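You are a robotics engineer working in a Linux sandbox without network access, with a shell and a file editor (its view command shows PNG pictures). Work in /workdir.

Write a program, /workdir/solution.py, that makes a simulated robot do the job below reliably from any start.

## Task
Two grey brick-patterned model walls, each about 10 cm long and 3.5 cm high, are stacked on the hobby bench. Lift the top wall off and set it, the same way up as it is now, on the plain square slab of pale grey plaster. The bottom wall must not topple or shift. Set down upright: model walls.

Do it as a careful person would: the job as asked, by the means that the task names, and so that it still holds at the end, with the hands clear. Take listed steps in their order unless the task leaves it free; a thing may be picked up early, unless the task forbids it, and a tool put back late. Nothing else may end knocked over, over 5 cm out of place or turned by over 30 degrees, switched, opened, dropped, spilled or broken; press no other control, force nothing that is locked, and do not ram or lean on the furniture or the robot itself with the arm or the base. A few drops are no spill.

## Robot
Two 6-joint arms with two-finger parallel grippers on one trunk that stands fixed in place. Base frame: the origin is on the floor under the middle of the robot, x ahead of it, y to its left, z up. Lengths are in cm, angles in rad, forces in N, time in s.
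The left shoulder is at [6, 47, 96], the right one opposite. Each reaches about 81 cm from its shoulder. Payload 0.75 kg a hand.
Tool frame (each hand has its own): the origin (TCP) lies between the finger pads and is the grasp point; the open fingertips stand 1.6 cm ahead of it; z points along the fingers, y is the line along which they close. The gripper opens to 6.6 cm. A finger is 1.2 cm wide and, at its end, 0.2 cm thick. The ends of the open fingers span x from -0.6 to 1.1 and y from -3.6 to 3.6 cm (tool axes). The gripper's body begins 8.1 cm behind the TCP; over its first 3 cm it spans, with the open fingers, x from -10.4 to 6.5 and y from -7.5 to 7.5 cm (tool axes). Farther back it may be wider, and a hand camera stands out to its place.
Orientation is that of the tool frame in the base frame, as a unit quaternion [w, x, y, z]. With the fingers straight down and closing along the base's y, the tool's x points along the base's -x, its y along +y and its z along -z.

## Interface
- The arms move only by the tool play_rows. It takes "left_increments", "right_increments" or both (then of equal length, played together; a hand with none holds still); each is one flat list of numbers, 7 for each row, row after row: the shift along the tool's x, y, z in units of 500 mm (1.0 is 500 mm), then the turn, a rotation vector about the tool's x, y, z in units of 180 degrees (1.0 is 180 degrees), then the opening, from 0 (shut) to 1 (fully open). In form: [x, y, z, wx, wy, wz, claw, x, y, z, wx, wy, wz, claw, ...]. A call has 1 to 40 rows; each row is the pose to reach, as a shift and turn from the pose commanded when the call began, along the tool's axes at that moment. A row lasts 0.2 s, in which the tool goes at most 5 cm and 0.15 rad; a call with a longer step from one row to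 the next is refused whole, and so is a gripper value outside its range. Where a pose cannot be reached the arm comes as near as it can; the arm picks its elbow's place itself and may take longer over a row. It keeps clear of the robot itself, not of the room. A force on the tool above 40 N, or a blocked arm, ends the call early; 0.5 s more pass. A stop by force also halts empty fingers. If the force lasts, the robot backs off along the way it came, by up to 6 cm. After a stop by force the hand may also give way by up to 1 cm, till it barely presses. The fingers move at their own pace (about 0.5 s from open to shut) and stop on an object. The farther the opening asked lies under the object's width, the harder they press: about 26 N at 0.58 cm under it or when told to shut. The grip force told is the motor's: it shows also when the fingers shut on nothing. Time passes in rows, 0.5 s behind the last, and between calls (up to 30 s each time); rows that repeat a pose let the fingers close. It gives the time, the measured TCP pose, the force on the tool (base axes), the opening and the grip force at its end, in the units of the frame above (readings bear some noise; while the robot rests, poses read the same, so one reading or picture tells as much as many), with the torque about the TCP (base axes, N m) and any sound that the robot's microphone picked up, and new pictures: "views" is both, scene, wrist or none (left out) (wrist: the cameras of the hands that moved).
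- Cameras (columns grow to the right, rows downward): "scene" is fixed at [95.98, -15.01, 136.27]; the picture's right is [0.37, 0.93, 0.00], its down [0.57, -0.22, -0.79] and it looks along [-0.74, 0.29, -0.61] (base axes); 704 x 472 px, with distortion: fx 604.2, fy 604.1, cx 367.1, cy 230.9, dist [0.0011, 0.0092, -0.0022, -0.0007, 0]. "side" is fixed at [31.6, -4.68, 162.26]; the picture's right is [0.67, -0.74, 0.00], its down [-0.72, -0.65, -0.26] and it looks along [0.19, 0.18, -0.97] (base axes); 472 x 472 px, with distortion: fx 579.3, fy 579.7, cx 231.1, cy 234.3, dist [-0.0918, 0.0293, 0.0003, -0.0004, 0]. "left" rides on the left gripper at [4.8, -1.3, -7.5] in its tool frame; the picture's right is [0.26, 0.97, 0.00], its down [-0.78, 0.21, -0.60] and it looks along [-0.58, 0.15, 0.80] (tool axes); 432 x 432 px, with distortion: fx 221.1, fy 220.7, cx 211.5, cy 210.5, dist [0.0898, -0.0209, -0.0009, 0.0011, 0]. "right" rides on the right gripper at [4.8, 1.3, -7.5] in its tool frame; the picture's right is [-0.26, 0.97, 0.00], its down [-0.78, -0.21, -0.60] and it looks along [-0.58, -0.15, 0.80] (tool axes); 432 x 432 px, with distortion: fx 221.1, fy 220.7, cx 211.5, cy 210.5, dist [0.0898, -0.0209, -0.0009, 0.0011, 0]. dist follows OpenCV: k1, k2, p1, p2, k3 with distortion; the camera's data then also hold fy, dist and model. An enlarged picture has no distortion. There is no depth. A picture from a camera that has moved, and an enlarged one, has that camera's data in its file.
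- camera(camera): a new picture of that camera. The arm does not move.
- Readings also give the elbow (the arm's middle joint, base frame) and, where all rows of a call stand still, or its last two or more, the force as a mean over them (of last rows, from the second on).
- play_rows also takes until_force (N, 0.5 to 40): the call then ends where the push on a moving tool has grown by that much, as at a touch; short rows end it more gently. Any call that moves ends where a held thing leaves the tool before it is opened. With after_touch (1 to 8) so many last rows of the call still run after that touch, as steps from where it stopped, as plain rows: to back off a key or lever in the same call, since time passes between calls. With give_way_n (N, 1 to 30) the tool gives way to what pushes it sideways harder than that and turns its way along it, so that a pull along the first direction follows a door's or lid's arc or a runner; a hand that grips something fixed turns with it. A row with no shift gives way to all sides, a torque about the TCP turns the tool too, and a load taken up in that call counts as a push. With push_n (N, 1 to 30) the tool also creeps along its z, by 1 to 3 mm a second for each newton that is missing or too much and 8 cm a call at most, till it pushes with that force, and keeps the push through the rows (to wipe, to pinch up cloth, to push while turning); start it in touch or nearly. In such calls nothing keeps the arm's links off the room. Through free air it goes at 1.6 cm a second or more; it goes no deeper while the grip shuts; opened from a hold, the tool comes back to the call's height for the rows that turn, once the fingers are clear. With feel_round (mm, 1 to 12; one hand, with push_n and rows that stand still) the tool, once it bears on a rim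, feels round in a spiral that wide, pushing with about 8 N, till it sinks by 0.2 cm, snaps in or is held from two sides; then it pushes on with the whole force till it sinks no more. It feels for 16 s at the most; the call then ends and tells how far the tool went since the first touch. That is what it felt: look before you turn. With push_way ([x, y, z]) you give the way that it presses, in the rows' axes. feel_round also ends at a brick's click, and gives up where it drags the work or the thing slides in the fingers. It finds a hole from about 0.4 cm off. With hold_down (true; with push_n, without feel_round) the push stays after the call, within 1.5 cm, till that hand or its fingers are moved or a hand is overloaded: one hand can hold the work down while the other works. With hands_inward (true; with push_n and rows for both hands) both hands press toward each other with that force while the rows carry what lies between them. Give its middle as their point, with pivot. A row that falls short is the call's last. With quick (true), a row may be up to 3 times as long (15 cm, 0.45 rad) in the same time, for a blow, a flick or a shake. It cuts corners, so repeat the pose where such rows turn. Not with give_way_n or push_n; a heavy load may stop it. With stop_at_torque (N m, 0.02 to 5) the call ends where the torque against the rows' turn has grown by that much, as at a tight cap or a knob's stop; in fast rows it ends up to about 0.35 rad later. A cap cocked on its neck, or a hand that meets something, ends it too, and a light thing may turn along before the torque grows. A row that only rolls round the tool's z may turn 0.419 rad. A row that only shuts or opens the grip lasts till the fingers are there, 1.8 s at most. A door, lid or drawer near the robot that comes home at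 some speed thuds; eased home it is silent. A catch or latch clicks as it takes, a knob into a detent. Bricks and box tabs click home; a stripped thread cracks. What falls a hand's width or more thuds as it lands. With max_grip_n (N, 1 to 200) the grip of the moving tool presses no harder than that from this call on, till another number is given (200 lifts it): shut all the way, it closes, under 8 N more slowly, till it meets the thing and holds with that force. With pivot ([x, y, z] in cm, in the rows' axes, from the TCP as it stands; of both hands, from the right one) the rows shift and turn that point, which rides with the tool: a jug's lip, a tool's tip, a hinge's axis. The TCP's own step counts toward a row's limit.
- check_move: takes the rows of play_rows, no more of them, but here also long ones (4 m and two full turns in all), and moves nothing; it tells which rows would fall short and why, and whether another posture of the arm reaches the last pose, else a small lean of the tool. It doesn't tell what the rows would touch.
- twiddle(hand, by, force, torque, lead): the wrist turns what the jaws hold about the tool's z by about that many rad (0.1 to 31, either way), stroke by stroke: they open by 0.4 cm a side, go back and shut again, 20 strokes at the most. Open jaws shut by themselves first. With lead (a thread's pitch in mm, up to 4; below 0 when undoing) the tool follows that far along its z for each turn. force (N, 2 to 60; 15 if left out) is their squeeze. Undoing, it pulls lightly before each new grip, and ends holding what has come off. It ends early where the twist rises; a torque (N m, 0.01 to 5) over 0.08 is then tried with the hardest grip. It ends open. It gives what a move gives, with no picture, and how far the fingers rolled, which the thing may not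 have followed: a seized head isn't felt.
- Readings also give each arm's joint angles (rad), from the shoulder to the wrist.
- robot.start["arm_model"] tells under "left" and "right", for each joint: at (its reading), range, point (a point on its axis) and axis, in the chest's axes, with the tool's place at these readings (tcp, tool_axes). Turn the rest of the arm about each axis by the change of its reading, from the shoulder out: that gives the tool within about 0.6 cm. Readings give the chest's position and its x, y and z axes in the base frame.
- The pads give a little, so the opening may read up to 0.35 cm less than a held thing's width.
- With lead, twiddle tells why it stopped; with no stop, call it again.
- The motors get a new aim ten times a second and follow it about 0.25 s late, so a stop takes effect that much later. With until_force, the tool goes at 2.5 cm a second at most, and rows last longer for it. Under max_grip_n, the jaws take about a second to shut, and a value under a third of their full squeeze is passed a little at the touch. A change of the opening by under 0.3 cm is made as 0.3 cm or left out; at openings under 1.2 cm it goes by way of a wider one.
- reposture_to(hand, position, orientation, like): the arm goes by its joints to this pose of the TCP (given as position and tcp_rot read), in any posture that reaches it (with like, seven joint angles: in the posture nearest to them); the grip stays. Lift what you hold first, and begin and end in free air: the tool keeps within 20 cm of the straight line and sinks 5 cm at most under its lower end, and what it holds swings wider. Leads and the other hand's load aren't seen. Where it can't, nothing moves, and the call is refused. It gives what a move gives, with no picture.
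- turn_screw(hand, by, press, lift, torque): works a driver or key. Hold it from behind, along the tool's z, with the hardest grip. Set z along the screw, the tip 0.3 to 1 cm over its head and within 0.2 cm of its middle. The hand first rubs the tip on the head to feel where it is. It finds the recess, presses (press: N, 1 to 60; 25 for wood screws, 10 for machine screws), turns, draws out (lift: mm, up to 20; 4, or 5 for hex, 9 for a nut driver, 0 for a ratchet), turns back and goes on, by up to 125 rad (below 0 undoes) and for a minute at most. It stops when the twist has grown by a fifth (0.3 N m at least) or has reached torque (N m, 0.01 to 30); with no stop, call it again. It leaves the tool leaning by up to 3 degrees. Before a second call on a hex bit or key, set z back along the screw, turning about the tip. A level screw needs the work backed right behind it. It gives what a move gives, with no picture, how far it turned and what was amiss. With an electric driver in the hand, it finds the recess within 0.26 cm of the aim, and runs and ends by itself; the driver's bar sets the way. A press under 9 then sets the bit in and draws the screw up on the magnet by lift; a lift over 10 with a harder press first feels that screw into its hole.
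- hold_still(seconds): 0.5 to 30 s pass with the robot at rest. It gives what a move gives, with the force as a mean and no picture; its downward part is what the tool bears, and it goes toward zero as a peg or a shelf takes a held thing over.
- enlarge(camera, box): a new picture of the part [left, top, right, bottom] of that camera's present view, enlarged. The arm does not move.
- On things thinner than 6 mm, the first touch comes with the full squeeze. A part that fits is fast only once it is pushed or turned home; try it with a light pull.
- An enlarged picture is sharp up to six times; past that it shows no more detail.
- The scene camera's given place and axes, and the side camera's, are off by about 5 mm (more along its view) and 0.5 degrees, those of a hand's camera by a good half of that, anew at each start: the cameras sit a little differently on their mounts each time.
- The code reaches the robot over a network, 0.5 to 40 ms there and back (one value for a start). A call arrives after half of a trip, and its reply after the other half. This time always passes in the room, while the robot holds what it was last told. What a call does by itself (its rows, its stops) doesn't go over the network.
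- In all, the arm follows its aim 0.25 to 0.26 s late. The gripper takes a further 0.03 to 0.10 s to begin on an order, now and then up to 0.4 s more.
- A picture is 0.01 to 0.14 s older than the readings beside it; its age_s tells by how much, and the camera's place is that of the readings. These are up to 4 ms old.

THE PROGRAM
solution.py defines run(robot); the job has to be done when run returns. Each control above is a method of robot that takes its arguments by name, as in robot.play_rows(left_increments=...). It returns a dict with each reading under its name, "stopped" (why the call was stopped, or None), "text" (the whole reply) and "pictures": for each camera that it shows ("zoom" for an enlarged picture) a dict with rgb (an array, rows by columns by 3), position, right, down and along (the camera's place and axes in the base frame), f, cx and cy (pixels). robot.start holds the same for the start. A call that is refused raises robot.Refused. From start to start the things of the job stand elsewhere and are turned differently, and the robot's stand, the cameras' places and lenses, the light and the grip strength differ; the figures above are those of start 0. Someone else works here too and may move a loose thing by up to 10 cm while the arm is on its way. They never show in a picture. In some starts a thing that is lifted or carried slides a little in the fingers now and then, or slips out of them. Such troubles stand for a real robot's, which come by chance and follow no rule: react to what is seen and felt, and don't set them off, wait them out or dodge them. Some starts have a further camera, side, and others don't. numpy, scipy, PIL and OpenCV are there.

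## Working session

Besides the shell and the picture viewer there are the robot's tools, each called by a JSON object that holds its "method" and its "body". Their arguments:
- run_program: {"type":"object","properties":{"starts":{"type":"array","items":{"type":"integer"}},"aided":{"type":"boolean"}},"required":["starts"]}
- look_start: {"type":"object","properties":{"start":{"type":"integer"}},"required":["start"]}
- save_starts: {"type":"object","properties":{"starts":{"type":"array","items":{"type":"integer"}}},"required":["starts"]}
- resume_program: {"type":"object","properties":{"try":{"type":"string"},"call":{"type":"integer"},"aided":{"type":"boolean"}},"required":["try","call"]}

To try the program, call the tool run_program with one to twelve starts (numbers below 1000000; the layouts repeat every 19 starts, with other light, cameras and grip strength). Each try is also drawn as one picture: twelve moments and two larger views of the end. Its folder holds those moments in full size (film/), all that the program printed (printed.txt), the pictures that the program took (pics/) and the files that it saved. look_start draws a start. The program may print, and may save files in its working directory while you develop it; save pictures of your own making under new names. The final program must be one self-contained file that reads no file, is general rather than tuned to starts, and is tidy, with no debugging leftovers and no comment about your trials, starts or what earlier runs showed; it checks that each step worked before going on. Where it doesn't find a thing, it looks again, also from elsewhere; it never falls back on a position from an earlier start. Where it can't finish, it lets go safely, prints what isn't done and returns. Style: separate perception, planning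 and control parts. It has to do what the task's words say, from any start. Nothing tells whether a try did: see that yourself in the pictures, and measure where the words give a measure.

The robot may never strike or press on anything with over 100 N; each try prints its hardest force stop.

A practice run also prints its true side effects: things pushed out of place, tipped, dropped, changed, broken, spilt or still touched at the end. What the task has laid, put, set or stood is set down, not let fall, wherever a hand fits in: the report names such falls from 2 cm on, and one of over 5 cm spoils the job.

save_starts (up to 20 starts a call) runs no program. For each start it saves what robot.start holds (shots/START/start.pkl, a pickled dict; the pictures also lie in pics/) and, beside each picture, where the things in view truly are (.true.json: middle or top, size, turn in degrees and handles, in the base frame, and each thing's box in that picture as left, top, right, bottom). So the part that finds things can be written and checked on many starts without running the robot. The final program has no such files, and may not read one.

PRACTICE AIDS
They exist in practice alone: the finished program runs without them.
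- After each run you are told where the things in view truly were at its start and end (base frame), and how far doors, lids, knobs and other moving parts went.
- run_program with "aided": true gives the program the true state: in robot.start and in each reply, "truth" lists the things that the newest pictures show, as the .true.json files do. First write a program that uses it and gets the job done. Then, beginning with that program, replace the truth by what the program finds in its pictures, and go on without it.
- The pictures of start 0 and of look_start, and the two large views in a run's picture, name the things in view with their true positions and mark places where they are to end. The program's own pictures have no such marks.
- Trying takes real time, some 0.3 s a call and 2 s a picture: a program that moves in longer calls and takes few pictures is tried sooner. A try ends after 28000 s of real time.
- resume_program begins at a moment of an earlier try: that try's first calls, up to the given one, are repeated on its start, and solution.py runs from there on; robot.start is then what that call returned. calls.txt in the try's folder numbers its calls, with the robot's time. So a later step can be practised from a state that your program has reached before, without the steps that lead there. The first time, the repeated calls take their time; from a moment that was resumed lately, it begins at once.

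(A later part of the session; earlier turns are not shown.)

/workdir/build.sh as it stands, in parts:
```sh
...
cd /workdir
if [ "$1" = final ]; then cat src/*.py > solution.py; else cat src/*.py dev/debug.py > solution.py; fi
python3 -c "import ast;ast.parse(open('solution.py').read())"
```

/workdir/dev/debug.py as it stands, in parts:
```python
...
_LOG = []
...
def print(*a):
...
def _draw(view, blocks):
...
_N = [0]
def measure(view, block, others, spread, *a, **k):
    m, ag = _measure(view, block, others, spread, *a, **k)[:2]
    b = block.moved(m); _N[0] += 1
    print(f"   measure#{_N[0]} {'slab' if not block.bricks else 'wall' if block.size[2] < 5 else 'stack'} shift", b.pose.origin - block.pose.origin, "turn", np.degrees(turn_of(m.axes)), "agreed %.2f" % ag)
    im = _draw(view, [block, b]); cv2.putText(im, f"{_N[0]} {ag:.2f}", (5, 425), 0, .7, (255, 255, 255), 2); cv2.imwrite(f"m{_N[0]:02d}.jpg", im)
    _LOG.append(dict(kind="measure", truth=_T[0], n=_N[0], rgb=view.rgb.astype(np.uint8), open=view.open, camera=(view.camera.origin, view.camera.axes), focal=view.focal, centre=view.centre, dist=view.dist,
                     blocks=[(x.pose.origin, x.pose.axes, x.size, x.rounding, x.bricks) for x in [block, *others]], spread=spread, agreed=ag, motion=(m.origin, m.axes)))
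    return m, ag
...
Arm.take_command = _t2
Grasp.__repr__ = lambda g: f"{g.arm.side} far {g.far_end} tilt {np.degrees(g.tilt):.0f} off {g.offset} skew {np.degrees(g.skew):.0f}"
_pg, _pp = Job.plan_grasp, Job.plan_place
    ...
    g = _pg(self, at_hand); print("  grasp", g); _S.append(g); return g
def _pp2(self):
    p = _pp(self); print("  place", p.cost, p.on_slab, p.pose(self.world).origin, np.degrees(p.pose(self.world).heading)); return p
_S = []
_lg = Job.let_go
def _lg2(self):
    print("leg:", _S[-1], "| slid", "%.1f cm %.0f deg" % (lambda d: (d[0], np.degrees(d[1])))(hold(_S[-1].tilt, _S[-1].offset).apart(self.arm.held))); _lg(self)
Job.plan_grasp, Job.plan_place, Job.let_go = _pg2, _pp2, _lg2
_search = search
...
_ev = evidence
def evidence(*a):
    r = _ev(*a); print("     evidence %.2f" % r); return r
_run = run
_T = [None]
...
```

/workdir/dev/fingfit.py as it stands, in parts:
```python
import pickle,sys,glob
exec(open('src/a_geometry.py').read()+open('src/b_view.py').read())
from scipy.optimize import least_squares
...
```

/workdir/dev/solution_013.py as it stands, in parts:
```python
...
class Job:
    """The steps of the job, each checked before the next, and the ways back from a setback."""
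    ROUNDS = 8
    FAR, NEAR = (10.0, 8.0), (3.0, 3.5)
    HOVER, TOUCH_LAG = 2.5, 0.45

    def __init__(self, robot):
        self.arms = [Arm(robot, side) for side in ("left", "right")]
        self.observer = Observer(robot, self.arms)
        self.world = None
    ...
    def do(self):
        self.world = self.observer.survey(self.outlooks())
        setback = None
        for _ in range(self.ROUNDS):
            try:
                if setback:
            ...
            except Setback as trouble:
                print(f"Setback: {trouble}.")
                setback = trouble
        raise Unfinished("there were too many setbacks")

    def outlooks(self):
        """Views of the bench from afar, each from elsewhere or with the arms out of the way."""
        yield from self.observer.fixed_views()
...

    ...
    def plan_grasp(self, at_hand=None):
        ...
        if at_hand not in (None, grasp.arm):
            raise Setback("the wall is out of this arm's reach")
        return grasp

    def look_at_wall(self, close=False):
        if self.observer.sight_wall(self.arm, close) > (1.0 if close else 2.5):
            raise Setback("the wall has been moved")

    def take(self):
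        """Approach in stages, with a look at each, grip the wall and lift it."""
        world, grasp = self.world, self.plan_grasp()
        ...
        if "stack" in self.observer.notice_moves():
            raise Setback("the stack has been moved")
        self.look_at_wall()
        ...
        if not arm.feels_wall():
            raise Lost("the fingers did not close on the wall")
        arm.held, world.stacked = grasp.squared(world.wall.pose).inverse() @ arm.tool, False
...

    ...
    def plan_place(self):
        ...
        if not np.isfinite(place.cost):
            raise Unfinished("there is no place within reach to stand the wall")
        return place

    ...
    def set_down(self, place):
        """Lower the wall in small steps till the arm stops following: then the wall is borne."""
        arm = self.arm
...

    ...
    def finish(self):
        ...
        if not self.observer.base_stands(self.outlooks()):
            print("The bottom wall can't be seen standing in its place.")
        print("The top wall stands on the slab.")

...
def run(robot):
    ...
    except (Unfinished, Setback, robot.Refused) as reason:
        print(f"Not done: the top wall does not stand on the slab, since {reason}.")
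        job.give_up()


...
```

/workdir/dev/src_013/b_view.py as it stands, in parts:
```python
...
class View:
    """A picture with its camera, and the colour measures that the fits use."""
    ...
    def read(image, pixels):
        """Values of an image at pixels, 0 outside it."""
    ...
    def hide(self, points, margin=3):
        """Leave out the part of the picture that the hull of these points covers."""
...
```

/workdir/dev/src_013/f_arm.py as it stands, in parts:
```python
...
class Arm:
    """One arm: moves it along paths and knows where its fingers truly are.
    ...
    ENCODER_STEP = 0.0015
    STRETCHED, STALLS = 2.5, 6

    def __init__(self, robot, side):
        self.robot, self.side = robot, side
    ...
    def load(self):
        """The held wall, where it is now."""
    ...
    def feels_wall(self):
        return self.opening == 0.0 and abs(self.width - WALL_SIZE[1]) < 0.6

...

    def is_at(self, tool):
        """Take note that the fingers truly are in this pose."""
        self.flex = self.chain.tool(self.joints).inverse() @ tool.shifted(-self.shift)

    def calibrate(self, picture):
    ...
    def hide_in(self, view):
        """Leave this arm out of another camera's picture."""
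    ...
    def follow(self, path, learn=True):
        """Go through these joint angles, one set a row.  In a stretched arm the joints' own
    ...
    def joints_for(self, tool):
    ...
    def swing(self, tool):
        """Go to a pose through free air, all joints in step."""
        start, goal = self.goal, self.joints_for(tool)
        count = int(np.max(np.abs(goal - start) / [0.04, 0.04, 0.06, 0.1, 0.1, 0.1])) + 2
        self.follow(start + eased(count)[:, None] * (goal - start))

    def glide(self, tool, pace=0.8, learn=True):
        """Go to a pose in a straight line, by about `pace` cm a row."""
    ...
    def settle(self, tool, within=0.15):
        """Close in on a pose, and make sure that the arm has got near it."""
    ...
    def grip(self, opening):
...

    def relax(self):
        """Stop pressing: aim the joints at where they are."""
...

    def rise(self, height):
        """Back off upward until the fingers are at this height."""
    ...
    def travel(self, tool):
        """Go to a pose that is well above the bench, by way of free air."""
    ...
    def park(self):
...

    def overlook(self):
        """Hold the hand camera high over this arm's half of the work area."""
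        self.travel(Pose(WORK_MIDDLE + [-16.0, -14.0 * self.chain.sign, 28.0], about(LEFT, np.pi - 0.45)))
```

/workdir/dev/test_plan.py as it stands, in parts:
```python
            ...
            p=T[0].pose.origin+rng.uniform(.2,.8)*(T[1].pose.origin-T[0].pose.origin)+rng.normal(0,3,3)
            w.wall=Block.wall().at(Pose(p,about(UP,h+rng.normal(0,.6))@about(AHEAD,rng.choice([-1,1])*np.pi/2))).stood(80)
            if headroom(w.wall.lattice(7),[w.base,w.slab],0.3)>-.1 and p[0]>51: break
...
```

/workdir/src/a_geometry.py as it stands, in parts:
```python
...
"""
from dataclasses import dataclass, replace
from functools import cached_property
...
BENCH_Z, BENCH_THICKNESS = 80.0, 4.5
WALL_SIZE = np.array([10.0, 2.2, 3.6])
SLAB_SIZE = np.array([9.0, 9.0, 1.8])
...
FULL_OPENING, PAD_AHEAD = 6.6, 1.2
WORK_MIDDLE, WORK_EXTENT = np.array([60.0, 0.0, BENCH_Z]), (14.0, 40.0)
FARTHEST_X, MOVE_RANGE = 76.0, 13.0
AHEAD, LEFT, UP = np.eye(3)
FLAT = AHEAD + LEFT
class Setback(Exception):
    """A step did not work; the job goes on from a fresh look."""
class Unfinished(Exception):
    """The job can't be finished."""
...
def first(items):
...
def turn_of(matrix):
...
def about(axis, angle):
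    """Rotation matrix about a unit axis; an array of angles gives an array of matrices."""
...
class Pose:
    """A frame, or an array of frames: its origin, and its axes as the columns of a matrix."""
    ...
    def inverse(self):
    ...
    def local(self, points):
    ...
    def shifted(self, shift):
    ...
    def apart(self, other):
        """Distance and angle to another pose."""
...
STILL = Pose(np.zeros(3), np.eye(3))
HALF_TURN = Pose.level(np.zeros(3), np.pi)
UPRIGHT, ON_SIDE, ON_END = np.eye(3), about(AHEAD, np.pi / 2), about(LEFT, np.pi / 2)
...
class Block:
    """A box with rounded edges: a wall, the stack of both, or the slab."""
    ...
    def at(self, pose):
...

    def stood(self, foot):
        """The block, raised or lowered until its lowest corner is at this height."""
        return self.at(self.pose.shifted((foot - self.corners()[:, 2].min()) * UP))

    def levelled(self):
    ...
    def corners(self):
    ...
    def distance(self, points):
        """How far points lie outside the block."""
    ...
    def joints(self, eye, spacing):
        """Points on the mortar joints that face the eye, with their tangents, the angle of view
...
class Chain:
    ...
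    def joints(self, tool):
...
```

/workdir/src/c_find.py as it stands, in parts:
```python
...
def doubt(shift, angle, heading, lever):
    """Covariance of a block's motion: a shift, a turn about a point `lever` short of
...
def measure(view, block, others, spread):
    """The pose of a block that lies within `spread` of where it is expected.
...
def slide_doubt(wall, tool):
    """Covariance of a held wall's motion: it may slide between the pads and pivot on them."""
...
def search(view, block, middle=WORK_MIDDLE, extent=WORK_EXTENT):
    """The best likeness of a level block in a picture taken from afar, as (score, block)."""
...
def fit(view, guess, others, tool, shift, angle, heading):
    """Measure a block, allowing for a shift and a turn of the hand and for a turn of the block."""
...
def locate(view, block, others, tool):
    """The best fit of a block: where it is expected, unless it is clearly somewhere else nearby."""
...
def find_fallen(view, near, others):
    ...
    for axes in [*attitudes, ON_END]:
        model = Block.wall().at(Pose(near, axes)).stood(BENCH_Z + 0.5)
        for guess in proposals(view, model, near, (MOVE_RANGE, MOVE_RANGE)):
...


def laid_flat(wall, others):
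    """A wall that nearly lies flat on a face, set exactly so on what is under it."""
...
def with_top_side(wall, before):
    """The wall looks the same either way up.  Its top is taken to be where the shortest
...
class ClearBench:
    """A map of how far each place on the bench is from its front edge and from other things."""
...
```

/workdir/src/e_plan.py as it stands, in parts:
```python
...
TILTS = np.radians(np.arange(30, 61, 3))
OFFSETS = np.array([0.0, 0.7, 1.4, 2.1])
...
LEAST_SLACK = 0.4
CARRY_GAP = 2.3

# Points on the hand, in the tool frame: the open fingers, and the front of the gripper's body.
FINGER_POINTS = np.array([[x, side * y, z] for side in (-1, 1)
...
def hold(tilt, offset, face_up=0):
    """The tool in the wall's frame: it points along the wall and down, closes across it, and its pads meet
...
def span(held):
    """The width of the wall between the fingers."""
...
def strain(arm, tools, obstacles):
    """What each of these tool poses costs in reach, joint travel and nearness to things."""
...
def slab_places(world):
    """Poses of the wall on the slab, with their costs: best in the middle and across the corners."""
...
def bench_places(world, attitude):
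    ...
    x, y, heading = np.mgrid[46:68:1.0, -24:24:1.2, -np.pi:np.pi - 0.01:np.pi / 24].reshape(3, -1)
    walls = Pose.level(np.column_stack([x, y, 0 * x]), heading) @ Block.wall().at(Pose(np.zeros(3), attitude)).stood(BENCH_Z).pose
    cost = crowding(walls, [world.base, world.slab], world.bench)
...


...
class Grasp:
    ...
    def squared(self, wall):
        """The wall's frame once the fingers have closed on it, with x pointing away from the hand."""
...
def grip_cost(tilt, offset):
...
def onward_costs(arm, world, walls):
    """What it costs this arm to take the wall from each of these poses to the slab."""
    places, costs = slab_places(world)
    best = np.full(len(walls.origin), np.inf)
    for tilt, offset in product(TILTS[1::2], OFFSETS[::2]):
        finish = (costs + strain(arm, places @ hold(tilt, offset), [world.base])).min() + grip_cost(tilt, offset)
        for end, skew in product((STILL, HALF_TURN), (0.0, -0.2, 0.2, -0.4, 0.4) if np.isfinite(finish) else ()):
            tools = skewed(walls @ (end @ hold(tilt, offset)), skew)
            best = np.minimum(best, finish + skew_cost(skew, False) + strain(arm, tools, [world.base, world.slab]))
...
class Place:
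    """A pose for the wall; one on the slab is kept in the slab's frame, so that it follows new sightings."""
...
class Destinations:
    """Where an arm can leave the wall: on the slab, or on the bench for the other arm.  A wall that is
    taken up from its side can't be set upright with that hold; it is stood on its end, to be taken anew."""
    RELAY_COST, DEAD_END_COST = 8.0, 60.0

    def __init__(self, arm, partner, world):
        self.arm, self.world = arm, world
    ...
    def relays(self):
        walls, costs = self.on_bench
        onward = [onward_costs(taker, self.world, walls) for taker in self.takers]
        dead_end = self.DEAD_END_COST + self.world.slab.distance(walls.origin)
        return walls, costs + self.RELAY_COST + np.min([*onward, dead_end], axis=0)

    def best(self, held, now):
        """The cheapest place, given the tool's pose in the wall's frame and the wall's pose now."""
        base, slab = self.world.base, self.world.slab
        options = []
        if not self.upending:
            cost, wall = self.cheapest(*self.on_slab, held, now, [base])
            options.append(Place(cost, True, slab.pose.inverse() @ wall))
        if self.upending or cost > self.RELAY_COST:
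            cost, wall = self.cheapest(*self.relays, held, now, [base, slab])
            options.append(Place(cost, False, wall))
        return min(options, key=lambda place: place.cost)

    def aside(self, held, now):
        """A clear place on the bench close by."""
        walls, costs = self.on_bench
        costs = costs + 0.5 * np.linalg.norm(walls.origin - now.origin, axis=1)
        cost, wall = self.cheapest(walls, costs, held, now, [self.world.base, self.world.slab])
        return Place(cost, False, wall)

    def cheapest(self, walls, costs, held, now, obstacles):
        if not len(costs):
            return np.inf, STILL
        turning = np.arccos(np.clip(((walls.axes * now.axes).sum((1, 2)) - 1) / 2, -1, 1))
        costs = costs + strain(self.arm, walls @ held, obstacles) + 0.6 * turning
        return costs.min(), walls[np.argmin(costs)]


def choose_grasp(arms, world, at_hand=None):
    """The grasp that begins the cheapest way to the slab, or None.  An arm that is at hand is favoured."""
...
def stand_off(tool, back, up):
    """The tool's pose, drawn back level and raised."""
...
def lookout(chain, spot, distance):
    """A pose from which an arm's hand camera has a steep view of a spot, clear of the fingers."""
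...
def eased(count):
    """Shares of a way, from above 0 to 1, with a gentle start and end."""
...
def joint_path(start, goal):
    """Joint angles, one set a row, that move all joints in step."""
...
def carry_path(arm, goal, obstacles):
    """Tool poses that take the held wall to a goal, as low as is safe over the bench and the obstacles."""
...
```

```bash
cd /workdir && cat > dev/ed.py <<'E'
def sub(path, old, new, count=1):
    path='/workdir/'+path; s=open(path).read(); assert s.count(old)==count,(path,old,s.count(old)); open(path,'w').write(s.replace(old,new))
E
python3 - <<'E'
exec(open('/workdir/dev/ed.py').read())
P='src/e_plan.py'
sub(P,'''    """What it costs this arm to take the wall from each of these poses to the slab."""
    places, costs = slab_places(world)
    best = np.full(len(walls.origin), np.inf)
    for tilt, offset in product(TILTS[1::2], OFFSETS[::2]):
        finish = (costs + strain(arm, places @ hold(tilt, offset), [world.base])).min() + grip_cost(tilt, offset)
        for end, skew in product((STILL, HALF_TURN), (0.0, -0.2, 0.2, -0.4, 0.4) if np.isfinite(finish) else ()):
''','''    """What it costs this arm to take the wall from each of these poses to the slab, if need be by a detour."""
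    places, costs = slab_places(world)
    best = np.full(len(walls.origin), np.inf)
    for tilt, offset in product(TILTS[1::2], OFFSETS[::2]):
        finish = min(costs + strain(arm, places @ hold(tilt, offset), [world.base]), default=np.inf)
        finish = min(finish, DETOUR_COST) + grip_cost(tilt, offset)
        for end, skew in product((STILL, HALF_TURN), (0.0, -0.2, 0.2, -0.4, 0.4)):
'''.replace("finish = min(costs + strain(arm, places @ hold(tilt, offset), [world.base]), default=np.inf)\n        finish = min(finish, DETOUR_COST) + grip_cost(tilt, offset)",
"finish = (costs + strain(arm, places @ hold(tilt, offset), [world.base])).min(initial=DETOUR_COST)\n        finish += grip_cost(tilt, offset)"))
sub(P,'''CARRY_GAP = 2.3
''','''CARRY_GAP = 2.3
RELAY_COST, DETOUR_COST = 8.0, 60.0
''')
sub(P,'''    RELAY_COST, DEAD_END_COST = 8.0, 60.0

''','''
''')
sub(P,'''        onward = [onward_costs(taker, self.world, walls) for taker in self.takers]
        dead_end = self.DEAD_END_COST + self.world.slab.distance(walls.origin)
        return walls, costs + self.RELAY_COST + np.min([*onward, dead_end], axis=0)

    def best(self, held, now):
        """The cheapest place, given the tool's pose in the wall's frame and the wall's pose now."""
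        base, slab = self.world.base, self.world.slab
        options = []
        if not self.upending:
            cost, wall = self.cheapest(*self.on_slab, held, now, [base])
            options.append(Place(cost, True, slab.pose.inverse() @ wall))
        if self.upending or cost > self.RELAY_COST:
            cost, wall = self.cheapest(*self.relays, held, now, [base, slab])
            options.append(Place(cost, False, wall))
        return min(options, key=lambda place: place.cost)

    def aside(self, held, now):
        """A clear place on the bench close by."""
        walls, costs = self.on_bench
        costs = costs + 0.5 * np.linalg.norm(walls.origin - now.origin, axis=1)
        cost, wall = self.cheapest(walls, costs, held, now, [self.world.base, self.world.slab])
        return Place(cost, False, wall)

    def cheapest(self, walls, costs, held, now, obstacles):
        if not len(costs):
            return np.inf, STILL
        turning = np.arccos(np.clip(((walls.axes * now.axes).sum((1, 2)) - 1) / 2, -1, 1))
        costs = costs + strain(self.arm, walls @ held, obstacles) + 0.6 * turning
        return costs.min(), walls[np.argmin(costs)]
''','''        return walls, costs + RELAY_COST + np.min([onward_costs(arm, self.world, walls) for arm in self.takers], 0)

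    def best(self, held, now):
        """The cheapest place, given the tool's pose in the wall's frame and the wall's pose now."""
        place = Place(np.inf)
        if not self.upending:
            cost, wall = self.cheapest(*self.on_slab, held, now, [self.world.base])
            place = Place(cost, True, self.world.slab.pose.inverse() @ wall)
        if place.cost > RELAY_COST:
            place = min(place, self.aside(held, now, self.relays, 0.1), key=lambda place: place.cost)
        return place

    def aside(self, held, now, places, cost_per_cm):
        """The cheapest of these places on the bench."""
        walls, costs = places
        costs = costs + cost_per_cm * np.linalg.norm(walls.origin - now.origin, axis=1)
        cost, wall = self.cheapest(walls, costs, held, now, [self.world.base, self.world.slab])
        return Place(cost, False, wall)

    def cheapest(self, walls, costs, held, now, obstacles):
        if not len(costs):
            return np.inf, STILL
        turning = np.arccos(np.clip(((walls.axes * now.axes).sum((1, 2)) - 1) / 2, -1, 1))
        costs = costs + strain(self.arm, walls @ held, obstacles) + 0.6 * turning
        return costs.min(), walls[np.argmin(costs)]
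''')

F='src/f_arm.py'
sub(F,'''        return self.opening == 0.0 and abs(self.width - WALL_SIZE[1]) < 0.6''','''        return self.held is not None and self.opening == 0.0 and abs(self.width - span(self.held)) < 0.6''')
sub(F,'''        start, goal = self.goal, self.joints_for(tool)
        count = int(np.max(np.abs(goal - start) / [0.04, 0.04, 0.06, 0.1, 0.1, 0.1])) + 2
        self.follow(start + eased(count)[:, None] * (goal - start))
''','''        self.follow(joint_path(self.goal, self.joints_for(tool)))
''')
sub(F,'''    def is_at(self, tool):
        """Take note that the fingers truly are in this pose."""
        self.flex = self.chain.tool(self.joints).inverse() @ tool.shifted(-self.shift)
''','''    def accept(self, tool):
        """Take note that the fingers truly are in this pose, if they can be that far from their reading."""
        flex = self.chain.tool(self.joints).inverse() @ tool.shifted(-self.shift)
        credible = np.less(STILL.apart(flex), self.MOST_FLEX).all()
        if credible:
            self.flex = flex
        return credible
''')
sub(F,'''    STRETCHED, STALLS = 2.5, 6
''','''    STRETCHED, STALLS = 2.5, 6
    MOST_FLEX = 3.0, 0.2
''')
sub(F,'''

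    def overlook(self):
        """Hold the hand camera high over this arm's half of the work area."""
        self.travel(Pose(WORK_MIDDLE + [-16.0, -14.0 * self.chain.sign, 28.0], about(LEFT, np.pi - 0.45)))
''','''
''')
E
cat > src/d_world.py <<'E'


@dataclass
class World:
    """Where the things are believed to be: the top wall, the bottom wall, the slab and the clear bench.
    `missing` names those that were not where they should be."""
    wall: Block
    base: Block
    slab: Block
    bench: ClearBench
    stacked: bool = True
    missing: set = field(default_factory=set)

    @staticmethod
    def split(stack):
        """The top and the bottom wall of a stack."""
        x, y, heading = *stack.pose.origin[:2], stack.pose.heading
        return Block.wall(x, y, heading, BENCH_Z + WALL_SIZE[2]), Block.wall(x, y, heading)

    @property
    def target(self):
        """What a camera is to look for to find the wall: while it is on the stack, the whole stack."""
        if not self.stacked:
            return self.wall
        return Block.wall(*self.base.pose.origin[:2], self.base.pose.heading, storeys=2)

    @target.setter
    def target(self, block):
        self.wall, self.base = self.split(block) if self.stacked else (block, self.base)

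    @property
    def wall_on_slab(self):
        """Whether the wall stands upright on the slab, well within its edges."""
        x, y, z = self.slab.pose.local(self.wall.pose.origin)
        upright = self.wall.pose.axes[2, 2] > 0.995
        return upright and max(abs(x), abs(y)) < 2.5 and abs(z - (SLAB_SIZE[2] + WALL_SIZE[2]) / 2) < 0.5

    def lose(self, name):
        self.missing.add(name)
        raise Setback(f"the {name} is not where it should be")


class Observer:
    """Takes the pictures and keeps the world, and each arm's knowledge of its own hand, up to date."""
    FOUND_AFAR, SURE_AFAR = 0.55, 0.78
    FOUND_NEAR, SURE_NEAR = 0.65, 0.8
    CAMERA_ERROR = 4.0

    def __init__(self, robot, arms):
        self.robot, self.arms = robot, arms
        self.fixed = [name for name in ("scene", "side") if name in robot.start["pictures"]]
        self.world = None
        self.anchored = set()
        self.last_seen = {}

    # ----------------------------------------------------------- from afar

    def fixed_views(self):
        """New pictures of the fixed cameras, without the arms, as (camera, view)."""
        for camera in self.fixed:
            view = View(self.robot.camera(camera=camera)["pictures"][camera])
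            for arm in self.arms:
                arm.hide_in(view)
            yield camera, view

    def survey(self, views):
        """Find the stack and the slab, going through the views until both are beyond doubt."""
        models = {"stack": Block.wall(storeys=2), "slab": Block.slab()}
        finds = {name: [] for name in models}
        for camera, view in views:
            for name, model in models.items():
                score, block = search(view, model)
                finds[name].append((score, block, view))
                if score > self.SURE_AFAR:
                    self.last_seen[camera, name] = block
            best = {name: max(found, key=first) for name, found in finds.items()}
            if len(finds["slab"]) >= len(self.fixed) and min(map(first, best.values())) > self.SURE_AFAR:
                break
        for name in models:
            if first(best[name]) < self.FOUND_AFAR:
                raise Unfinished(f"the {name} is nowhere to be seen")
        stack, slab = (block for _, block, _ in best.values())
        matched = []
        for score, block, view in finds["stack"]:
            if score >= self.FOUND_AFAR and block.pose.apart(stack.pose)[0] < self.CAMERA_ERROR:
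                view.camera = view.camera.shifted(stack.pose.origin - block.pose.origin)
                matched.append(view)
        self.world = World(*World.split(stack), slab, ClearBench(matched, [stack, slab]))
        self.anchored.clear()

    def notice_moves(self):
        """Look with the fixed cameras whether someone has moved the stack or the slab.  Returns their names."""
        world, views, moved = self.world, list(self.fixed_views()), []
        for name, block in [("stack", world.target), ("slab", world.slab)][not world.stacked:]:
            reports = [self.compare(camera, view, name, block) for camera, view in views]
            elsewhere = max(reports, key=first)[1]
            if elsewhere:
                setattr(world, "target" if name == "stack" else name, elsewhere)
                moved.append(name)
        return moved

    def compare(self, camera, view, name, block):
        """How clearly a camera sees a thing, and its new place if the camera last saw it elsewhere."""
        score, seen = search(view, block, block.pose.origin, (MOVE_RANGE, MOVE_RANGE))
        if score < self.SURE_AFAR:
            return score, None
        before = self.last_seen.get((camera, name))
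        self.last_seen[camera, name] = seen
        shift = seen.pose.origin - (before or block).pose.origin
        if np.linalg.norm(shift) < (1.5 if before else self.CAMERA_ERROR):
            return score, None
        return score, block.at(Pose(block.pose.origin + shift, seen.pose.axes))

    def find_slab(self, views):
        """Look for the slab all over the bench."""
        for camera, view in views:
            score, slab = search(view, Block.slab())
            if score > self.SURE_AFAR:
                self.world.slab = self.last_seen[camera, "slab"] = slab
                self.world.missing.discard("slab")
                return
        raise Unfinished("the slab is nowhere to be seen")

    def wall_suspects(self, views):
        """Spots where the wall may be: its last known place, then wherever a view shows something like it."""
        yield self.world.wall.pose.origin * FLAT + BENCH_Z * UP
        for _, view in views:
            view.hide(self.world.base.corners())
            finds = [search(view, Block.wall().resting(axes)) for axes in (UPRIGHT, ON_SIDE, ON_END)]
            score, wall = max(finds, key=first)
            if score > self.FOUND_AFAR:
                yield wall.pose.origin

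    def base_stands(self, views):
        """Whether any of the views shows the bottom wall standing in its place."""
        base = self.world.base
        extent = (self.CAMERA_ERROR, self.CAMERA_ERROR)
        return any(search(view, base, base.pose.origin, extent)[0] > self.FOUND_AFAR for _, view in views)

    # ------------------------------------------------- with a hand camera

    def sight(self, arm, block, others, close, least=FOUND_NEAR):
        """Find a block with an arm's camera, or None.  Since it stands at a known height and
        lean, the picture also tells how the hand truly lies."""
        view = arm.view()
        found = fit(view, block, others, arm.tool, 0.25, 0.015, 0.005) if close else None
        if not close or found.score < least:
            found = locate(view, block, others, arm.tool)
        pose = Pose(found.seen.origin, about(UP, found.own_turn) @ found.guess.pose.axes)
        tool = pose @ found.seen.inverse() @ arm.tool
        back = (arm.tool.origin - tool.origin) * FLAT + (block.pose.origin - pose.origin) * UP
        taken = any(other.distance(pose.origin + back) == 0 for other in others)
        if found.score < least or taken or not arm.accept(tool.shifted(back)):
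            return None
        return block.at(pose.shifted(back + self.anchor(arm, block.pose.origin - pose.origin - back)))

    def anchor(self, arm, drift):
        """At an arm's first sighting, a small drift is the cameras' disagreement and not a move of the thing."""
        if arm in self.anchored or np.linalg.norm(drift) > self.CAMERA_ERROR:
            drift = np.zeros(3)
        for other in set(self.arms) - self.anchored:
            other.shift = other.shift + drift
        self.anchored.add(arm)
        return drift

    def sight_wall(self, arm, close=False, least=FOUND_NEAR):
        """Measure the resting wall.  Returns how far it is from where it was expected."""
        world, before = self.world, self.world.wall
        others = [world.slab, world.base][:2 - world.stacked]
        world.target = self.sight(arm, world.target, others, close, least) or world.lose("wall")
        return world.wall.pose.apart(before.pose)[0]

    def sight_slab(self, arm, close=False):
        world = self.world
        others = [world.base] + [world.wall] * (arm.held is None)
        world.slab = self.sight(arm, world.slab, others, close) or world.lose("slab")

    def sight_hold(self, arm):
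        """Make sure that the wall is in the fingers, and measure how it lies in them.  Returns how far it slid."""
        if not arm.feels_wall():
            raise Setback("the wall is not in the fingers")
        view, wall, others = arm.view(whole=True), arm.load, [self.world.base, self.world.slab]
        motion, agreed = measure(view, wall, others, slide_doubt(wall, arm.tool))
        if agreed > 0.5:
            arm.held = (motion @ wall.pose).inverse() @ arm.tool
        return wall.pose.apart(arm.load.pose)[0]

    def find_wall(self, arm, spot):
        """Look near a spot for the wall, however it may have come to rest.  Returns whether it is found."""
        world = self.world
        score, wall = find_fallen(arm.view(), spot, [world.base, world.slab])
        if score > self.FOUND_NEAR:
            world.wall = with_top_side(laid_flat(wall, [world.base, world.slab]), world.wall.pose)
            world.missing.discard("wall")
        return score > self.FOUND_NEAR
E
cat > src/g_job.py <<'E'


class Job:
    """The steps of the job, each checked before the next, and the ways back from a setback."""
    ROUNDS = 14
    FAR, NEAR = (10.0, 8.0), (3.0, 3.5)
    HOVER, TOUCH_LAG, LONG_SLIDE = 2.5, 0.45, 1.2

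    def __init__(self, robot):
        self.arms = [Arm(robot, side) for side in ("left", "right")]
        self.observer = Observer(robot, self.arms)
        self.arm = self.arms[0]

    @property
    def world(self):
        return self.observer.world

    @property
    def partner(self):
        return self.arms[self.arm is self.arms[0]]

    def do(self):
        self.observer.survey(self.outlooks())
        setback = False
        for _ in range(self.ROUNDS):
            try:
                if setback:
                    self.recover()
                    setback = False
                if self.arm.held is None and self.world.wall_on_slab:
                    return self.finish()
                if self.arm.held is None:
                    self.take()
                self.deliver()
            except Setback as trouble:
                print(f"Setback: {trouble}.")
                setback = True
        raise Unfinished("there were too many setbacks")

    def outlooks(self):
        """Views of the bench from afar, each from elsewhere or with the arms out of the way."""
        yield from self.observer.fixed_views()
        for arm in self.arms:
            arm.park()
        yield from self.observer.fixed_views()
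        for arm in self.arms:
            arm.travel(lookout(arm.chain, WORK_MIDDLE - 8.0 * arm.chain.sign * LEFT, 32.0))
            view = arm.view()
            arm.park()
            yield arm.side, view

    # -------------------------------------------------------------- taking

    def take(self):
        """Approach in stages, with a look at each, grip the wall and lift it."""
        world, grasp = self.world, self.plan_grasp()
        arm = self.arm = grasp.arm
        self.partner.park()
        arm.travel(stand_off(grasp.tool(world.wall.pose), *self.FAR))
        if "stack" in self.observer.notice_moves():
            raise Setback("the stack has been moved")
        self.look_at_wall()
        arm.glide(stand_off(self.plan_grasp(arm).tool(world.wall.pose), *self.NEAR), pace=1.2)
        self.look_at_wall()
        grasp = self.plan_grasp(arm)
        arm.settle(stand_off(grasp.tool(world.wall.pose), *self.NEAR), within=0.4)
        arm.settle(grasp.tool(world.wall.pose), within=0.2)
        self.look_at_wall(close=True)
        self.lift(grasp)

    def plan_grasp(self, at_hand=None):
        grasp = choose_grasp(self.arms, self.world, at_hand)
        if grasp is None:
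            raise Unfinished("no arm can take the wall where it is")
        if at_hand not in (None, grasp.arm):
            raise Setback("the wall is out of this arm's reach")
        return grasp

    def look_at_wall(self, close=False):
        if self.observer.sight_wall(self.arm, close) > (1.0 if close else 2.5):
            raise Setback("the wall has been moved")

    def lift(self, grasp):
        """Grip the wall and lift it.  If it slides far down in the fingers, put it back and take a fresh hold."""
        arm, world = self.arm, self.world
        tool, wall = grasp.tool(world.wall.pose), grasp.squared(world.wall.pose)
        for tries_left in (2, 1, 0):
            arm.settle(tool)
            arm.grip(grasp.loose_opening)
            arm.grip(0.0)
            arm.held, world.stacked = wall.inverse() @ arm.tool, False
            if not arm.feels_wall():
                raise Setback("the fingers did not close on the wall")
            arm.glide(arm.tool.shifted(CARRY_GAP * UP), pace=0.5)
            if self.observer.sight_hold(arm) < self.LONG_SLIDE or not tries_left:
                return
            self.set_down(wall)
            arm.release()

    # ---------------------------------------------------------- delivering

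    def deliver(self):
        """Carry the wall to the slab, or to the bench for the next leg of its way, and stand it there."""
        arm, world, observer = self.arm, self.world, self.observer
        observer.notice_moves()
        for _ in range(4):
            place = self.plan_place()
            self.carry(place)
            if "slab" in observer.notice_moves():
                continue
            if place.on_slab:
                observer.sight_slab(arm)
            if arm.load.pose.apart(place.pose(world).shifted(self.HOVER * UP))[0] < 1.5:
                break
        else:
            raise Setback("the wall's place is hard to come at")
        self.put_down(place)
        observer.sight_wall(arm, least=observer.SURE_NEAR)
        if place.on_slab:
            observer.sight_slab(arm)
        arm.park()

    def plan_place(self, aside=False):
        """The best place for the held wall: on its way to the slab or, aside, the nearest clear one."""
        arm, places = self.arm, Destinations(self.arm, self.partner, self.world)
        place = places.nearest(arm.held, arm.load.pose) if aside else places.best(arm.held, arm.load.pose)
        if not np.isfinite(place.cost):
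            raise Unfinished("there is no place within reach to stand the wall")
        return place

    def carry(self, place):
        arm, world = self.arm, self.world
        goal = place.pose(world).shifted(self.HOVER * UP) @ arm.held
        arm.follow([arm.joints_for(tool) for tool in carry_path(arm, goal, [world.base, world.slab])])
        self.observer.sight_hold(arm)

    def put_down(self, place):
        """From just above a place, take a last look, stand the wall there and draw the fingers back."""
        arm, world = self.arm, self.world
        arm.glide(place.pose(world).shifted(1.5 * UP) @ arm.held)
        self.observer.sight_hold(arm)
        if place.on_slab:
            self.observer.sight_slab(arm, close=True)
        self.set_down(place.pose(world))
        arm.release()
        arm.glide(stand_off(arm.tool, 3.0, 4.0))
        arm.glide(stand_off(arm.tool, 7.0, 5.0), pace=1.2)

    def set_down(self, wall):
        """Lower the wall in small steps till the arm stops following: then the wall is borne."""
        arm = self.arm
        goal = wall @ arm.held
        above = min(arm.tool.origin[2] - goal.origin[2], 1.0)
        arm.glide(goal.shifted(max(above, 0.3) * UP))
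        for height in np.arange(above - 0.4, -2.0, -0.3):
            arm.glide(goal.shifted(height * UP), learn=False)
            reached = arm.tool.origin[2] - goal.origin[2]
            if reached - height > self.TOUCH_LAG and reached < 0.9:
                arm.relax()
                self.world.wall = self.world.wall.at(wall)
                return
            if reached - height > 3 * self.TOUCH_LAG:
                break
        raise Setback("the wall is not borne at the height that it should be")

    def put_aside(self):
        place = self.plan_place(aside=True)
        self.carry(place)
        self.put_down(place)

    # -------------------------------------------------- setbacks and the end

    def recover(self):
        """Back away from the trouble, and look for whatever is missing."""
        arm, world = self.arm, self.world
        if arm.feels_wall():
            arm.rise(arm.tool.origin[2] + 1.5)
            self.observer.sight_hold(arm)
            if "slab" not in world.missing:
                return
            self.put_aside()
        self.withdraw()
        if world.stacked and world.missing:
            self.observer.survey(self.outlooks())
            return
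        if "wall" in world.missing:
            self.find_wall()
        if "slab" in world.missing:
            self.observer.find_slab(self.outlooks())

    def withdraw(self):
        """Open the fingers and raise them; a wall that they should have held is missing."""
        arm, world = self.arm, self.world
        if arm.held is not None:
            world.wall, arm.held = arm.load, None
            world.missing.add("wall")
        arm.grip(FULL_OPENING)
        arm.rise(BENCH_Z + 14.0)

    def find_wall(self):
        for spot in self.observer.wall_suspects(self.outlooks()):
            self.partner.park()
            self.arm.travel(lookout(self.arm.chain, spot, 15.0))
            if self.observer.find_wall(self.arm, spot):
                return
        raise Unfinished("the top wall is nowhere to be seen")

    def finish(self):
        self.arm.park()
        if not self.observer.base_stands(self.outlooks()):
            print("The bottom wall can't be seen standing in its place.")
        print("The top wall stands on the slab.")

    def give_up(self, errors):
        """Stand the wall aside if it is held, let go and take the hands away, as far as each of these works."""
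        steps = [self.put_aside] * self.arm.feels_wall() + [self.withdraw] + [arm.park for arm in self.arms]
        for step in steps:
            with suppress(*errors):
                step()


def run(robot):
    job, errors = Job(robot), (Unfinished, Setback, robot.Refused)
    try:
        job.do()
    except errors as reason:
        print(f"Not done: the top wall does not stand on the slab, since {reason}.")
        job.give_up(errors)
E
python3 - <<'E'
exec(open('/workdir/dev/ed.py').read())
A='src/a_geometry.py'
sub(A,'from dataclasses import dataclass, replace','from contextlib import suppress\nfrom dataclasses import dataclass, field, replace')
sub(A,'''    def stood(self, foot):
        """The block, raised or lowered until its lowest corner is at this height."""
        return self.at(self.pose.shifted((foot - self.corners()[:, 2].min()) * UP))
''','''    def resting(self, axes, foot=BENCH_Z):
        """The block over the origin, with these axes and its lowest corner at this height."""
        return self.at(Pose((foot + np.abs(axes[2]) @ self.size / 2) * UP, axes))
''')
sub('src/c_find.py','Block.wall().at(Pose(near, axes)).stood(BENCH_Z + 0.5)','Block.wall().resting(axes, BENCH_Z + 0.5)')
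P='src/e_plan.py'
sub(P,'Block.wall().at(Pose(np.zeros(3), attitude)).stood(BENCH_Z).pose','Block.wall().resting(attitude).pose')
sub(P,'''        place = Place(np.inf)
        if not self.upending:
            cost, wall = self.cheapest(*self.on_slab, held, now, [self.world.base])
            place = Place(cost, True, self.world.slab.pose.inverse() @ wall)
        if place.cost > RELAY_COST:
            place = min(place, self.aside(held, now, self.relays, 0.1), key=lambda place: place.cost)
        return place

    def aside(self, held, now, places, cost_per_cm):
        """The cheapest of these places on the bench."""
        walls, costs = places
        costs''','''        place = Place(np.inf)
        if not self.upending:
            cost, wall = self.cheapest(*self.on_slab, held, now, [self.world.base])
            place = Place(cost, True, self.world.slab.pose.inverse() @ wall)
        if place.cost > RELAY_COST:
            place = min(place, self.bench_place(*self.relays, held, now, 0.1), key=lambda place: place.cost)
        return place

    def nearest(self, held, now):
        """A clear place on the bench close by."""
        return self.bench_place(*self.on_bench, held, now, 0.5)

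    def bench_place(self, walls, costs, held, now, cost_per_cm):
        costs''')
F='src/f_arm.py'
sub(F,'''    def relax(self):''','''    def release(self):
        """Open gently, so that the wall can settle between the fingers."""
        self.grip(span(self.held) + 0.8)
        self.held = None
        self.grip(FULL_OPENING)

    def relax(self):''')
D='dev/debug.py'
sub(D,'''Grasp.__repr__ = lambda g: f"{g.arm.side} far {g.far_end} tilt {np.degrees(g.tilt):.0f} off {g.offset} skew {np.degrees(g.skew):.0f}"''',
'''Grasp.__repr__ = lambda g: f"{g.arm.side} span {span(g.held)} tilt {np.degrees(np.arcsin(g.held.axes[0, 2])):.0f} off {-g.held.place(1.2 * UP)[0]:.1f} skew {np.degrees(g.skew):.0f}"''')
sub(D,'''def _pp2(self):
    p = _pp(self);''','''def _pp2(self, aside=False):
    p = _pp(self, aside);''')
sub(D,'''_lg = Job.let_go
def _lg2(self):
    print("leg:", _S[-1], "| slid", "%.1f cm %.0f deg" % (lambda d: (d[0], np.degrees(d[1])))(hold(_S[-1].tilt, _S[-1].offset).apart(self.arm.held))); _lg(self)
Job.plan_grasp, Job.plan_place, Job.let_go = _pg2, _pp2, _lg2''','''_lg = Arm.release
def _lg2(self):
    print("leg:", _S[-1], "| slid", "%.1f cm %.0f deg" % (lambda d: (d[0], np.degrees(d[1])))(_S[-1].held.apart(self.held))); _lg(self)
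Job.plan_grasp, Job.plan_place, Arm.release = _pg2, _pp2, _lg2
_acc = Arm.accept
def _acc2(self, tool):
    f = self.chain.tool(self.joints).inverse() @ tool.shifted(-self.shift); r = _acc(self, tool)
    print("     flex", self.side, f.origin, np.degrees(turn_of(f.axes)), "q", self.joints[3:], r); return r
Arm.accept = _acc2
_ff = find_fallen
def find_fallen(view, near, others):
    n = _N[0]; _QUIET[0] = True; r = _ff(view, near, others); _QUIET[0] = False
    _LOG.append(dict(kind="fallen", truth=_T[0], rgb=view.rgb.astype(np.uint8), open=view.open, camera=(view.camera.origin, view.camera.axes), focal=view.focal, centre=view.centre, dist=view.dist,
                     blocks=[(x.pose.origin, x.pose.axes, x.size, x.rounding, x.bricks) for x in [Block.wall(*near[:2]), *others]], spread=None))
    print("fallen %.2f" % r[0], r[1] and (r[1].pose.origin, r[1].pose.axes[2]))
    _N[0] += 1; cv2.imwrite(f"m{_N[0]:02d}.jpg", _draw(view, [others[0], r[1] or others[1]])); return r
_QUIET = [False]''')
sub(D,'''    b = block.moved(m); _N[0] += 1''','''    if _QUIET[0]: return m, ag
    b = block.moved(m); _N[0] += 1''')
sub(D,'''r = _ev(*a); print("     evidence %.2f" % r); return r''','''r = _ev(*a); _QUIET[0] or print("     evidence %.2f" % r); return r''')
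sub('dev/test_plan.py',"w.wall=Block.wall().at(Pose(p,about(UP,h+rng.normal(0,.6))@about(AHEAD,rng.choice([-1,1])*np.pi/2))).stood(80)","w.wall=Block.wall().resting(about(UP,h+rng.normal(0,.6))@about(AHEAD,rng.choice([-1,1])*np.pi/2)).moved(STILL.shifted(p*FLAT))")
E
cat build.sh; ./build.sh && python3 -c "import ast;ast.parse(open('solution.py').read())" && python3 dev/test_plan.py lying | grep -A3 -E "^(9|4|2) " ; python3 dev/test_plan.py stack | cut -c1-150 | grep -c left
```

```text
#!/bin/bash
# ./build.sh        -> practice build with logging;  ./build.sh final -> plain program
cd /workdir
if [ "$1" = final ]; then cat src/*.py > solution.py; else cat src/*.py dev/debug.py > solution.py; fi
python3 -c "import ast;ast.parse(open('solution.py').read())"
2 wall [52.8 10.5] slab [53.5  0.2]
    left tilt 39 off -0.0 skew 30 slack 5.5 q[ 0.7  1.1 -1.7] -> [54. 12. 85.] slack 12.0 q[-1.2  0.8 -1.3] c 10.4
    left tilt 42 off -0.0 skew 0 slack 10.6 q[1.  0.8 1.4] -> [53.5  0.2 83.6] slack 6.9 q[-0.6  0.5  0.9] c 2.4 7.9s
3 wall [62.5  5.1] slab [56.6 -2.8]
--
4 wall [52.8 -4.7] slab [ 65.1 -11.2]
    right tilt 42 off -0.0 skew 0 slack 8.8 q[ 0.8  0.6 -1.3] -> [54.  -9.6 85. ] slack 9.9 q[1.  0.8 1.5] c 12.3
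    right tilt 42 off -0.0 skew 0 slack 9.4 q[-1.   0.8 -1.5] -> [ 65.1 -11.2  83.6] slack 5.4 q[-0.2  0.5  0.3] c 3.3 11.3s
5 wall [65.8  5.3] slab [58.6 -2.8]
--
9 wall [63.4  2.9] slab [ 60.6 -15.4]
    left tilt 42 off 0.7 skew 30 slack 2.0 q[ 0.4  0.7 -0.6] -> [59.  22.8 85. ] slack 9.8 q[-1.   1.  -1.4] c 71.8
    left tilt 48 off -0.0 skew 0 slack 12.9 q[0.9 0.6 1.7] -> [57.   1.2 81.8] slack 3.1 q[ 0.9  0.9 -1.4] c 29.9
    right tilt 48 off -0.0 skew -30 slack 4.4 q[ 0.8  0.6 -1.1] -> [ 60.6 -15.4  83.6] slack 9.8 q[ 1.1  0.6 -1.5] c 0.2 4.1s
14
```

{"method": "run_program", "body": {"starts": [70,54,66], "aided": true}}

```text
start 70: the program ran to its end; ended at 92 s after 66 calls; force stops 0; side effects: none; picture: runs/015_start70/film.png
truly, at the start (base frame, cm): model wall middle [58.0, 5.0, 85.4], turned -90.0 degrees; plaster model base middle [60.7, -20.2, 80.9], turned 114.0 degrees; model wall middle [58.0, 5.0, 81.8], turned -90.0 degrees
truly, at the end (base frame, cm): model wall middle [60.9, -20.1, 83.6], turned -125.0 degrees; plaster model base middle [60.7, -20.2, 80.9], turned 114.0 degrees; model wall middle [58.1, 5.0, 81.8], turned -92.0 degrees
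truly, parts that move: orange gamepad left thumb stick turns from 0 (shut) to 20 (open) degrees: -0 at the start, -0 to -0 on the way, -0 at the end; orange gamepad battery button slides from 0 (shut) to 2 (open) mm: -0 at the start, -0 to -0 on the way, -0 at the end
leg: right span 2.2 tilt 60 off 0.7 skew -15 | slid 1.4 cm 1 deg
leg: right span 2.2 tilt 60 off 0.7 skew -15 | slid 0.1 cm 2 deg
The top wall stands on the slab.

start 54: the program ran to its end; ended at 130 s after 87 calls; force stops 0; side effects: none; picture: runs/015_start54/film.png
truly, at the start (base frame, cm): model wall middle [63.1, 10.0, 85.4], turned -90.0 degrees; plaster model base middle [64.7, -19.4, 80.9], turned -159.0 degrees; model wall middle [63.1, 10.0, 81.8], turned -90.0 degrees; dice tower middle [57.5, 74.5, 88.5], turned 0.0 degrees; dime middle [54.3, 97.9, 80.5], turned 44.0 degrees; coin dish middle [55.5, 98.5, 80.6], turned -90.0 degrees; quarter middle [52.7, 100.9, 80.5], turned -23.0 degrees; game cartridge middle [70.8, 80.0, 84.2], turned -90.0 degrees; quarter middle [53.3, 104.3, 80.5], turned -90.0 degrees; game cartridge middle [75.3, 80.0, 84.2], turned -90.0 degrees; arcade token middle [57.5, 103.5, 80.5], turned 178.0 degrees
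truly, at the end (base frame, cm): model wall middle [64.9, -19.5, 83.6], turned -130.0 degrees; plaster model base middle [64.7, -19.4, 80.9], turned -159.0 degrees; model wall middle [63.1, 10.0, 81.8], turned -88.0 degrees
truly, parts that move: battery tester slider slides from 0 (shut) to 30 (open) mm: 0 at the start, 0 to 0 on the way, 0 at the end; teal gamepad left thumb stick turns from 0 (shut) to 20 (open) degrees: -0 at the start, -0 to -0 on the way, -0 at the end
leg: left span 2.2 tilt 51 off -0.0 skew 12 | slid 0.3 cm 1 deg
leg: right span 2.2 tilt 45 off -0.0 skew -19 | slid 1.0 cm 7 deg
The top wall stands on the slab.

start 66: the program ran to its end; ended at 110 s after 79 calls; force stops 0; side effects: none; picture: runs/015_start66/film.png
truly, at the start (base frame, cm): model wall middle [63.0, 14.8, 85.4], turned -90.0 degrees; plaster model base middle [60.6, -15.4, 80.9], turned 33.0 degrees; model wall middle [63.0, 14.8, 81.8], turned -90.0 degrees; dice tower middle [62.5, 74.5, 88.5], turned 0.0 degrees; nickel middle [57.9, 93.5, 80.5], turned 111.0 degrees; quarter middle [61.5, 92.9, 80.5], turned 19.0 degrees
truly, at the end (base frame, cm): model wall middle [60.8, -15.4, 83.6], turned -120.0 degrees; plaster model base middle [60.6, -15.4, 80.9], turned 33.0 degrees; model wall middle [63.0, 14.8, 81.8], turned -89.0 degrees
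truly, parts that move: teal gamepad left thumb stick turns from 0 (shut) to 20 (open) degrees: -0 at the start, -0 to -0 on the way, -0 at the end
leg: left span 2.2 tilt 48 off -0.0 skew 6 | slid 0.1 cm 2 deg
leg: right span 2.2 tilt 45 off -0.0 skew -30 | slid 0.5 cm 1 deg
The top wall stands on the slab.
```

```bash
cd /workdir && cat > dev/drop.py <<'E'

# ---- test fixture: let the wall go in mid-carry
_carry = Job.carry
_DROPPED = []
def _carry2(self, place):
    if _DROPPED: return _carry(self, place)
    _DROPPED.append(1)
    arm, world = self.arm, self.world
    rng = np.random.default_rng(int(abs(arm.robot.start["pictures"]["scene"]["position"][0]) * 100))
    goal = place.pose(world).shifted(self.HOVER * UP) @ arm.held
    path = carry_path(arm, goal, [world.base, world.slab])
    n = int(len(path) * rng.uniform(*DROP_SHARE))
    arm.follow([arm.joints_for(t) for t in path[:n]])
    roll = rng.choice([-1, 1]) * rng.uniform(*DROP_ROLL)
    w = arm.load.pose; held = arm.held
    arm.glide(Pose(w.origin, w.axes @ about(AHEAD, roll)) @ held)
    arm.grip(FULL_OPENING)
    arm.held = w.inverse() @ arm.tool
    print("DROP at", w.origin, "heading %.0f roll %.0f" % (np.degrees(w.heading), np.degrees(roll)))
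    raise Setback("test drop")
Job.carry = _carry2
E
cat > build.sh <<'E'
#!/bin/bash
# ./build.sh -> practice build with logging;  ./build.sh final -> plain program;  ./build.sh FIXTURE 'SETTINGS' -> with dev/FIXTURE.py
cd /workdir
if [ "$1" = final ]; then cat src/*.py > solution.py; else cat src/*.py dev/debug.py > solution.py; fi
if [ -n "$1" -a "$1" != final ]; then echo "$2" >> solution.py; cat dev/$1.py >> solution.py; fi
python3 -c "import ast;ast.parse(open('solution.py').read())"
E
./build.sh drop 'DROP_SHARE=(.4,.65); DROP_ROLL=(.45,.6)'; grep -h "flex" runs/015_*/trace.txt | cut -c1-100 | head -40
```

```text
     flex left [-0.4  -0.01 -0.33] [-0.02 -2.32 -0.51] q [ 0.93  1.07 -1.52] True
     flex left [-0.4  -0.01 -0.33] [-0.02 -2.22 -0.28] q [ 0.87  1.06 -1.43] True
     flex left [-0.34 -0.01 -0.28] [ 0.01 -1.97 -0.3 ] q [ 0.87  0.96 -1.38] True
     flex left [-0.26 -0.01 -0.21] [-0.31 -2.43  0.21] q [ 1.02  0.84 -1.61] True
     flex right [-0.51  0.01 -0.58] [ 0.57 -3.88  1.39] q [ 0.8   0.87 -1.4 ] True
     flex right [-0.54  0.01 -0.62] [ 0.42 -3.5   1.44] q [ 0.74  0.84 -1.29] True
     flex right [-0.51  0.01 -0.58] [ 0.43 -3.42  1.41] q [ 0.72  0.74 -1.19] True
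     flex right [-0.53  0.01 -0.59] [ 0.55 -2.91  1.41] q [ 0.93  0.59 -1.31] True
     flex right [-0.51  0.01 -0.58] [ 0.75 -2.55  1.51] q [ 1.06  0.52 -1.43] True
     flex right [-0.64  0.   -0.69] [ 0.41 -2.64  0.61] q [ 1.09  0.59 -1.55] True
     flex right [-0.63  0.01 -0.69] [ 0.52 -2.6   1.34] q [ 1.09  0.59 -1.55] True
     flex left [0.82 0.02 0.68] [0.42 3.22 2.5 ] q [ 0.91  1.26 -1.6 ] True
     flex left [0.76 0.01 0.63] [-0.15  3.48  2.91] q [ 0.93  1.16 -1.49] True
     flex left [0.84 0.02 0.7 ] [-0.17  3.4   3.08] q [ 0.94  1.13 -1.48] True
     flex left [0.96 0.03 0.78] [0.4  2.66 3.13] q [ 1.03  0.98 -1.54] True
     flex right [-0.33  0.01 -0.35] [ 0.77 -1.78 -2.72] q [ 0.83  0.62 -1.22] True
     flex right [-0.31  0.   -0.32] [ 0.92 -2.24 -3.08] q [ 0.7   0.6  -0.97] True
     flex right [-0.39  0.01 -0.41] [ 0.86 -2.38 -3.23] q [ 0.62  0.64 -0.86] True
     flex right [-0.4   0.01 -0.42] [ 0.89 -1.85 -2.68] q [ 0.81  0.64 -1.19] True
     flex right [-0.35  0.01 -0.37] [ 0.87 -1.77 -2.64] q [ 0.79  0.64 -1.18] True
     flex right [-0.39  0.01 -0.41] [ 1.08 -1.95 -3.09] q [ 0.87  0.72 -1.35] True
     flex right [-0.38  0.01 -0.4 ] [ 0.94 -1.91 -2.93] q [ 0.87  0.72 -1.35] True
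     flex right [ 0.06 -0.    0.04] [ 1.14 -0.43 -0.19] q [ 1.18  0.81 -1.59] True
     flex right [ 0.08 -0.    0.05] [ 1.23 -0.49 -0.29] q [ 1.12  0.72 -1.44] True
     flex right [-0.07  0.   -0.04] [ 1.6  -0.46 -0.51] q [ 1.06  0.73 -1.34] True
     flex right [ 0.16 -0.    0.09] [ 1.58  0.34 -0.18] q [ 1.57  0.63 -1.98] True
     flex right [ 0.23 -0.    0.13] [ 1.52  0.45 -0.06] q [ 1.67  0.65 -2.1 ] True
     flex right [ 0.33 -0.01  0.18] [ 1.37  0.64 -0.09] q [ 1.72  0.67 -2.15] True
     flex right [ 0.26 -0.01  0.15] [ 1.14  0.45 -0.73] q [ 1.59  0.79 -2.12] True
     flex right [ 0.22 -0.01  0.13] [ 1.2   0.58 -0.2 ] q [ 1.59  0.79 -2.12] True
```

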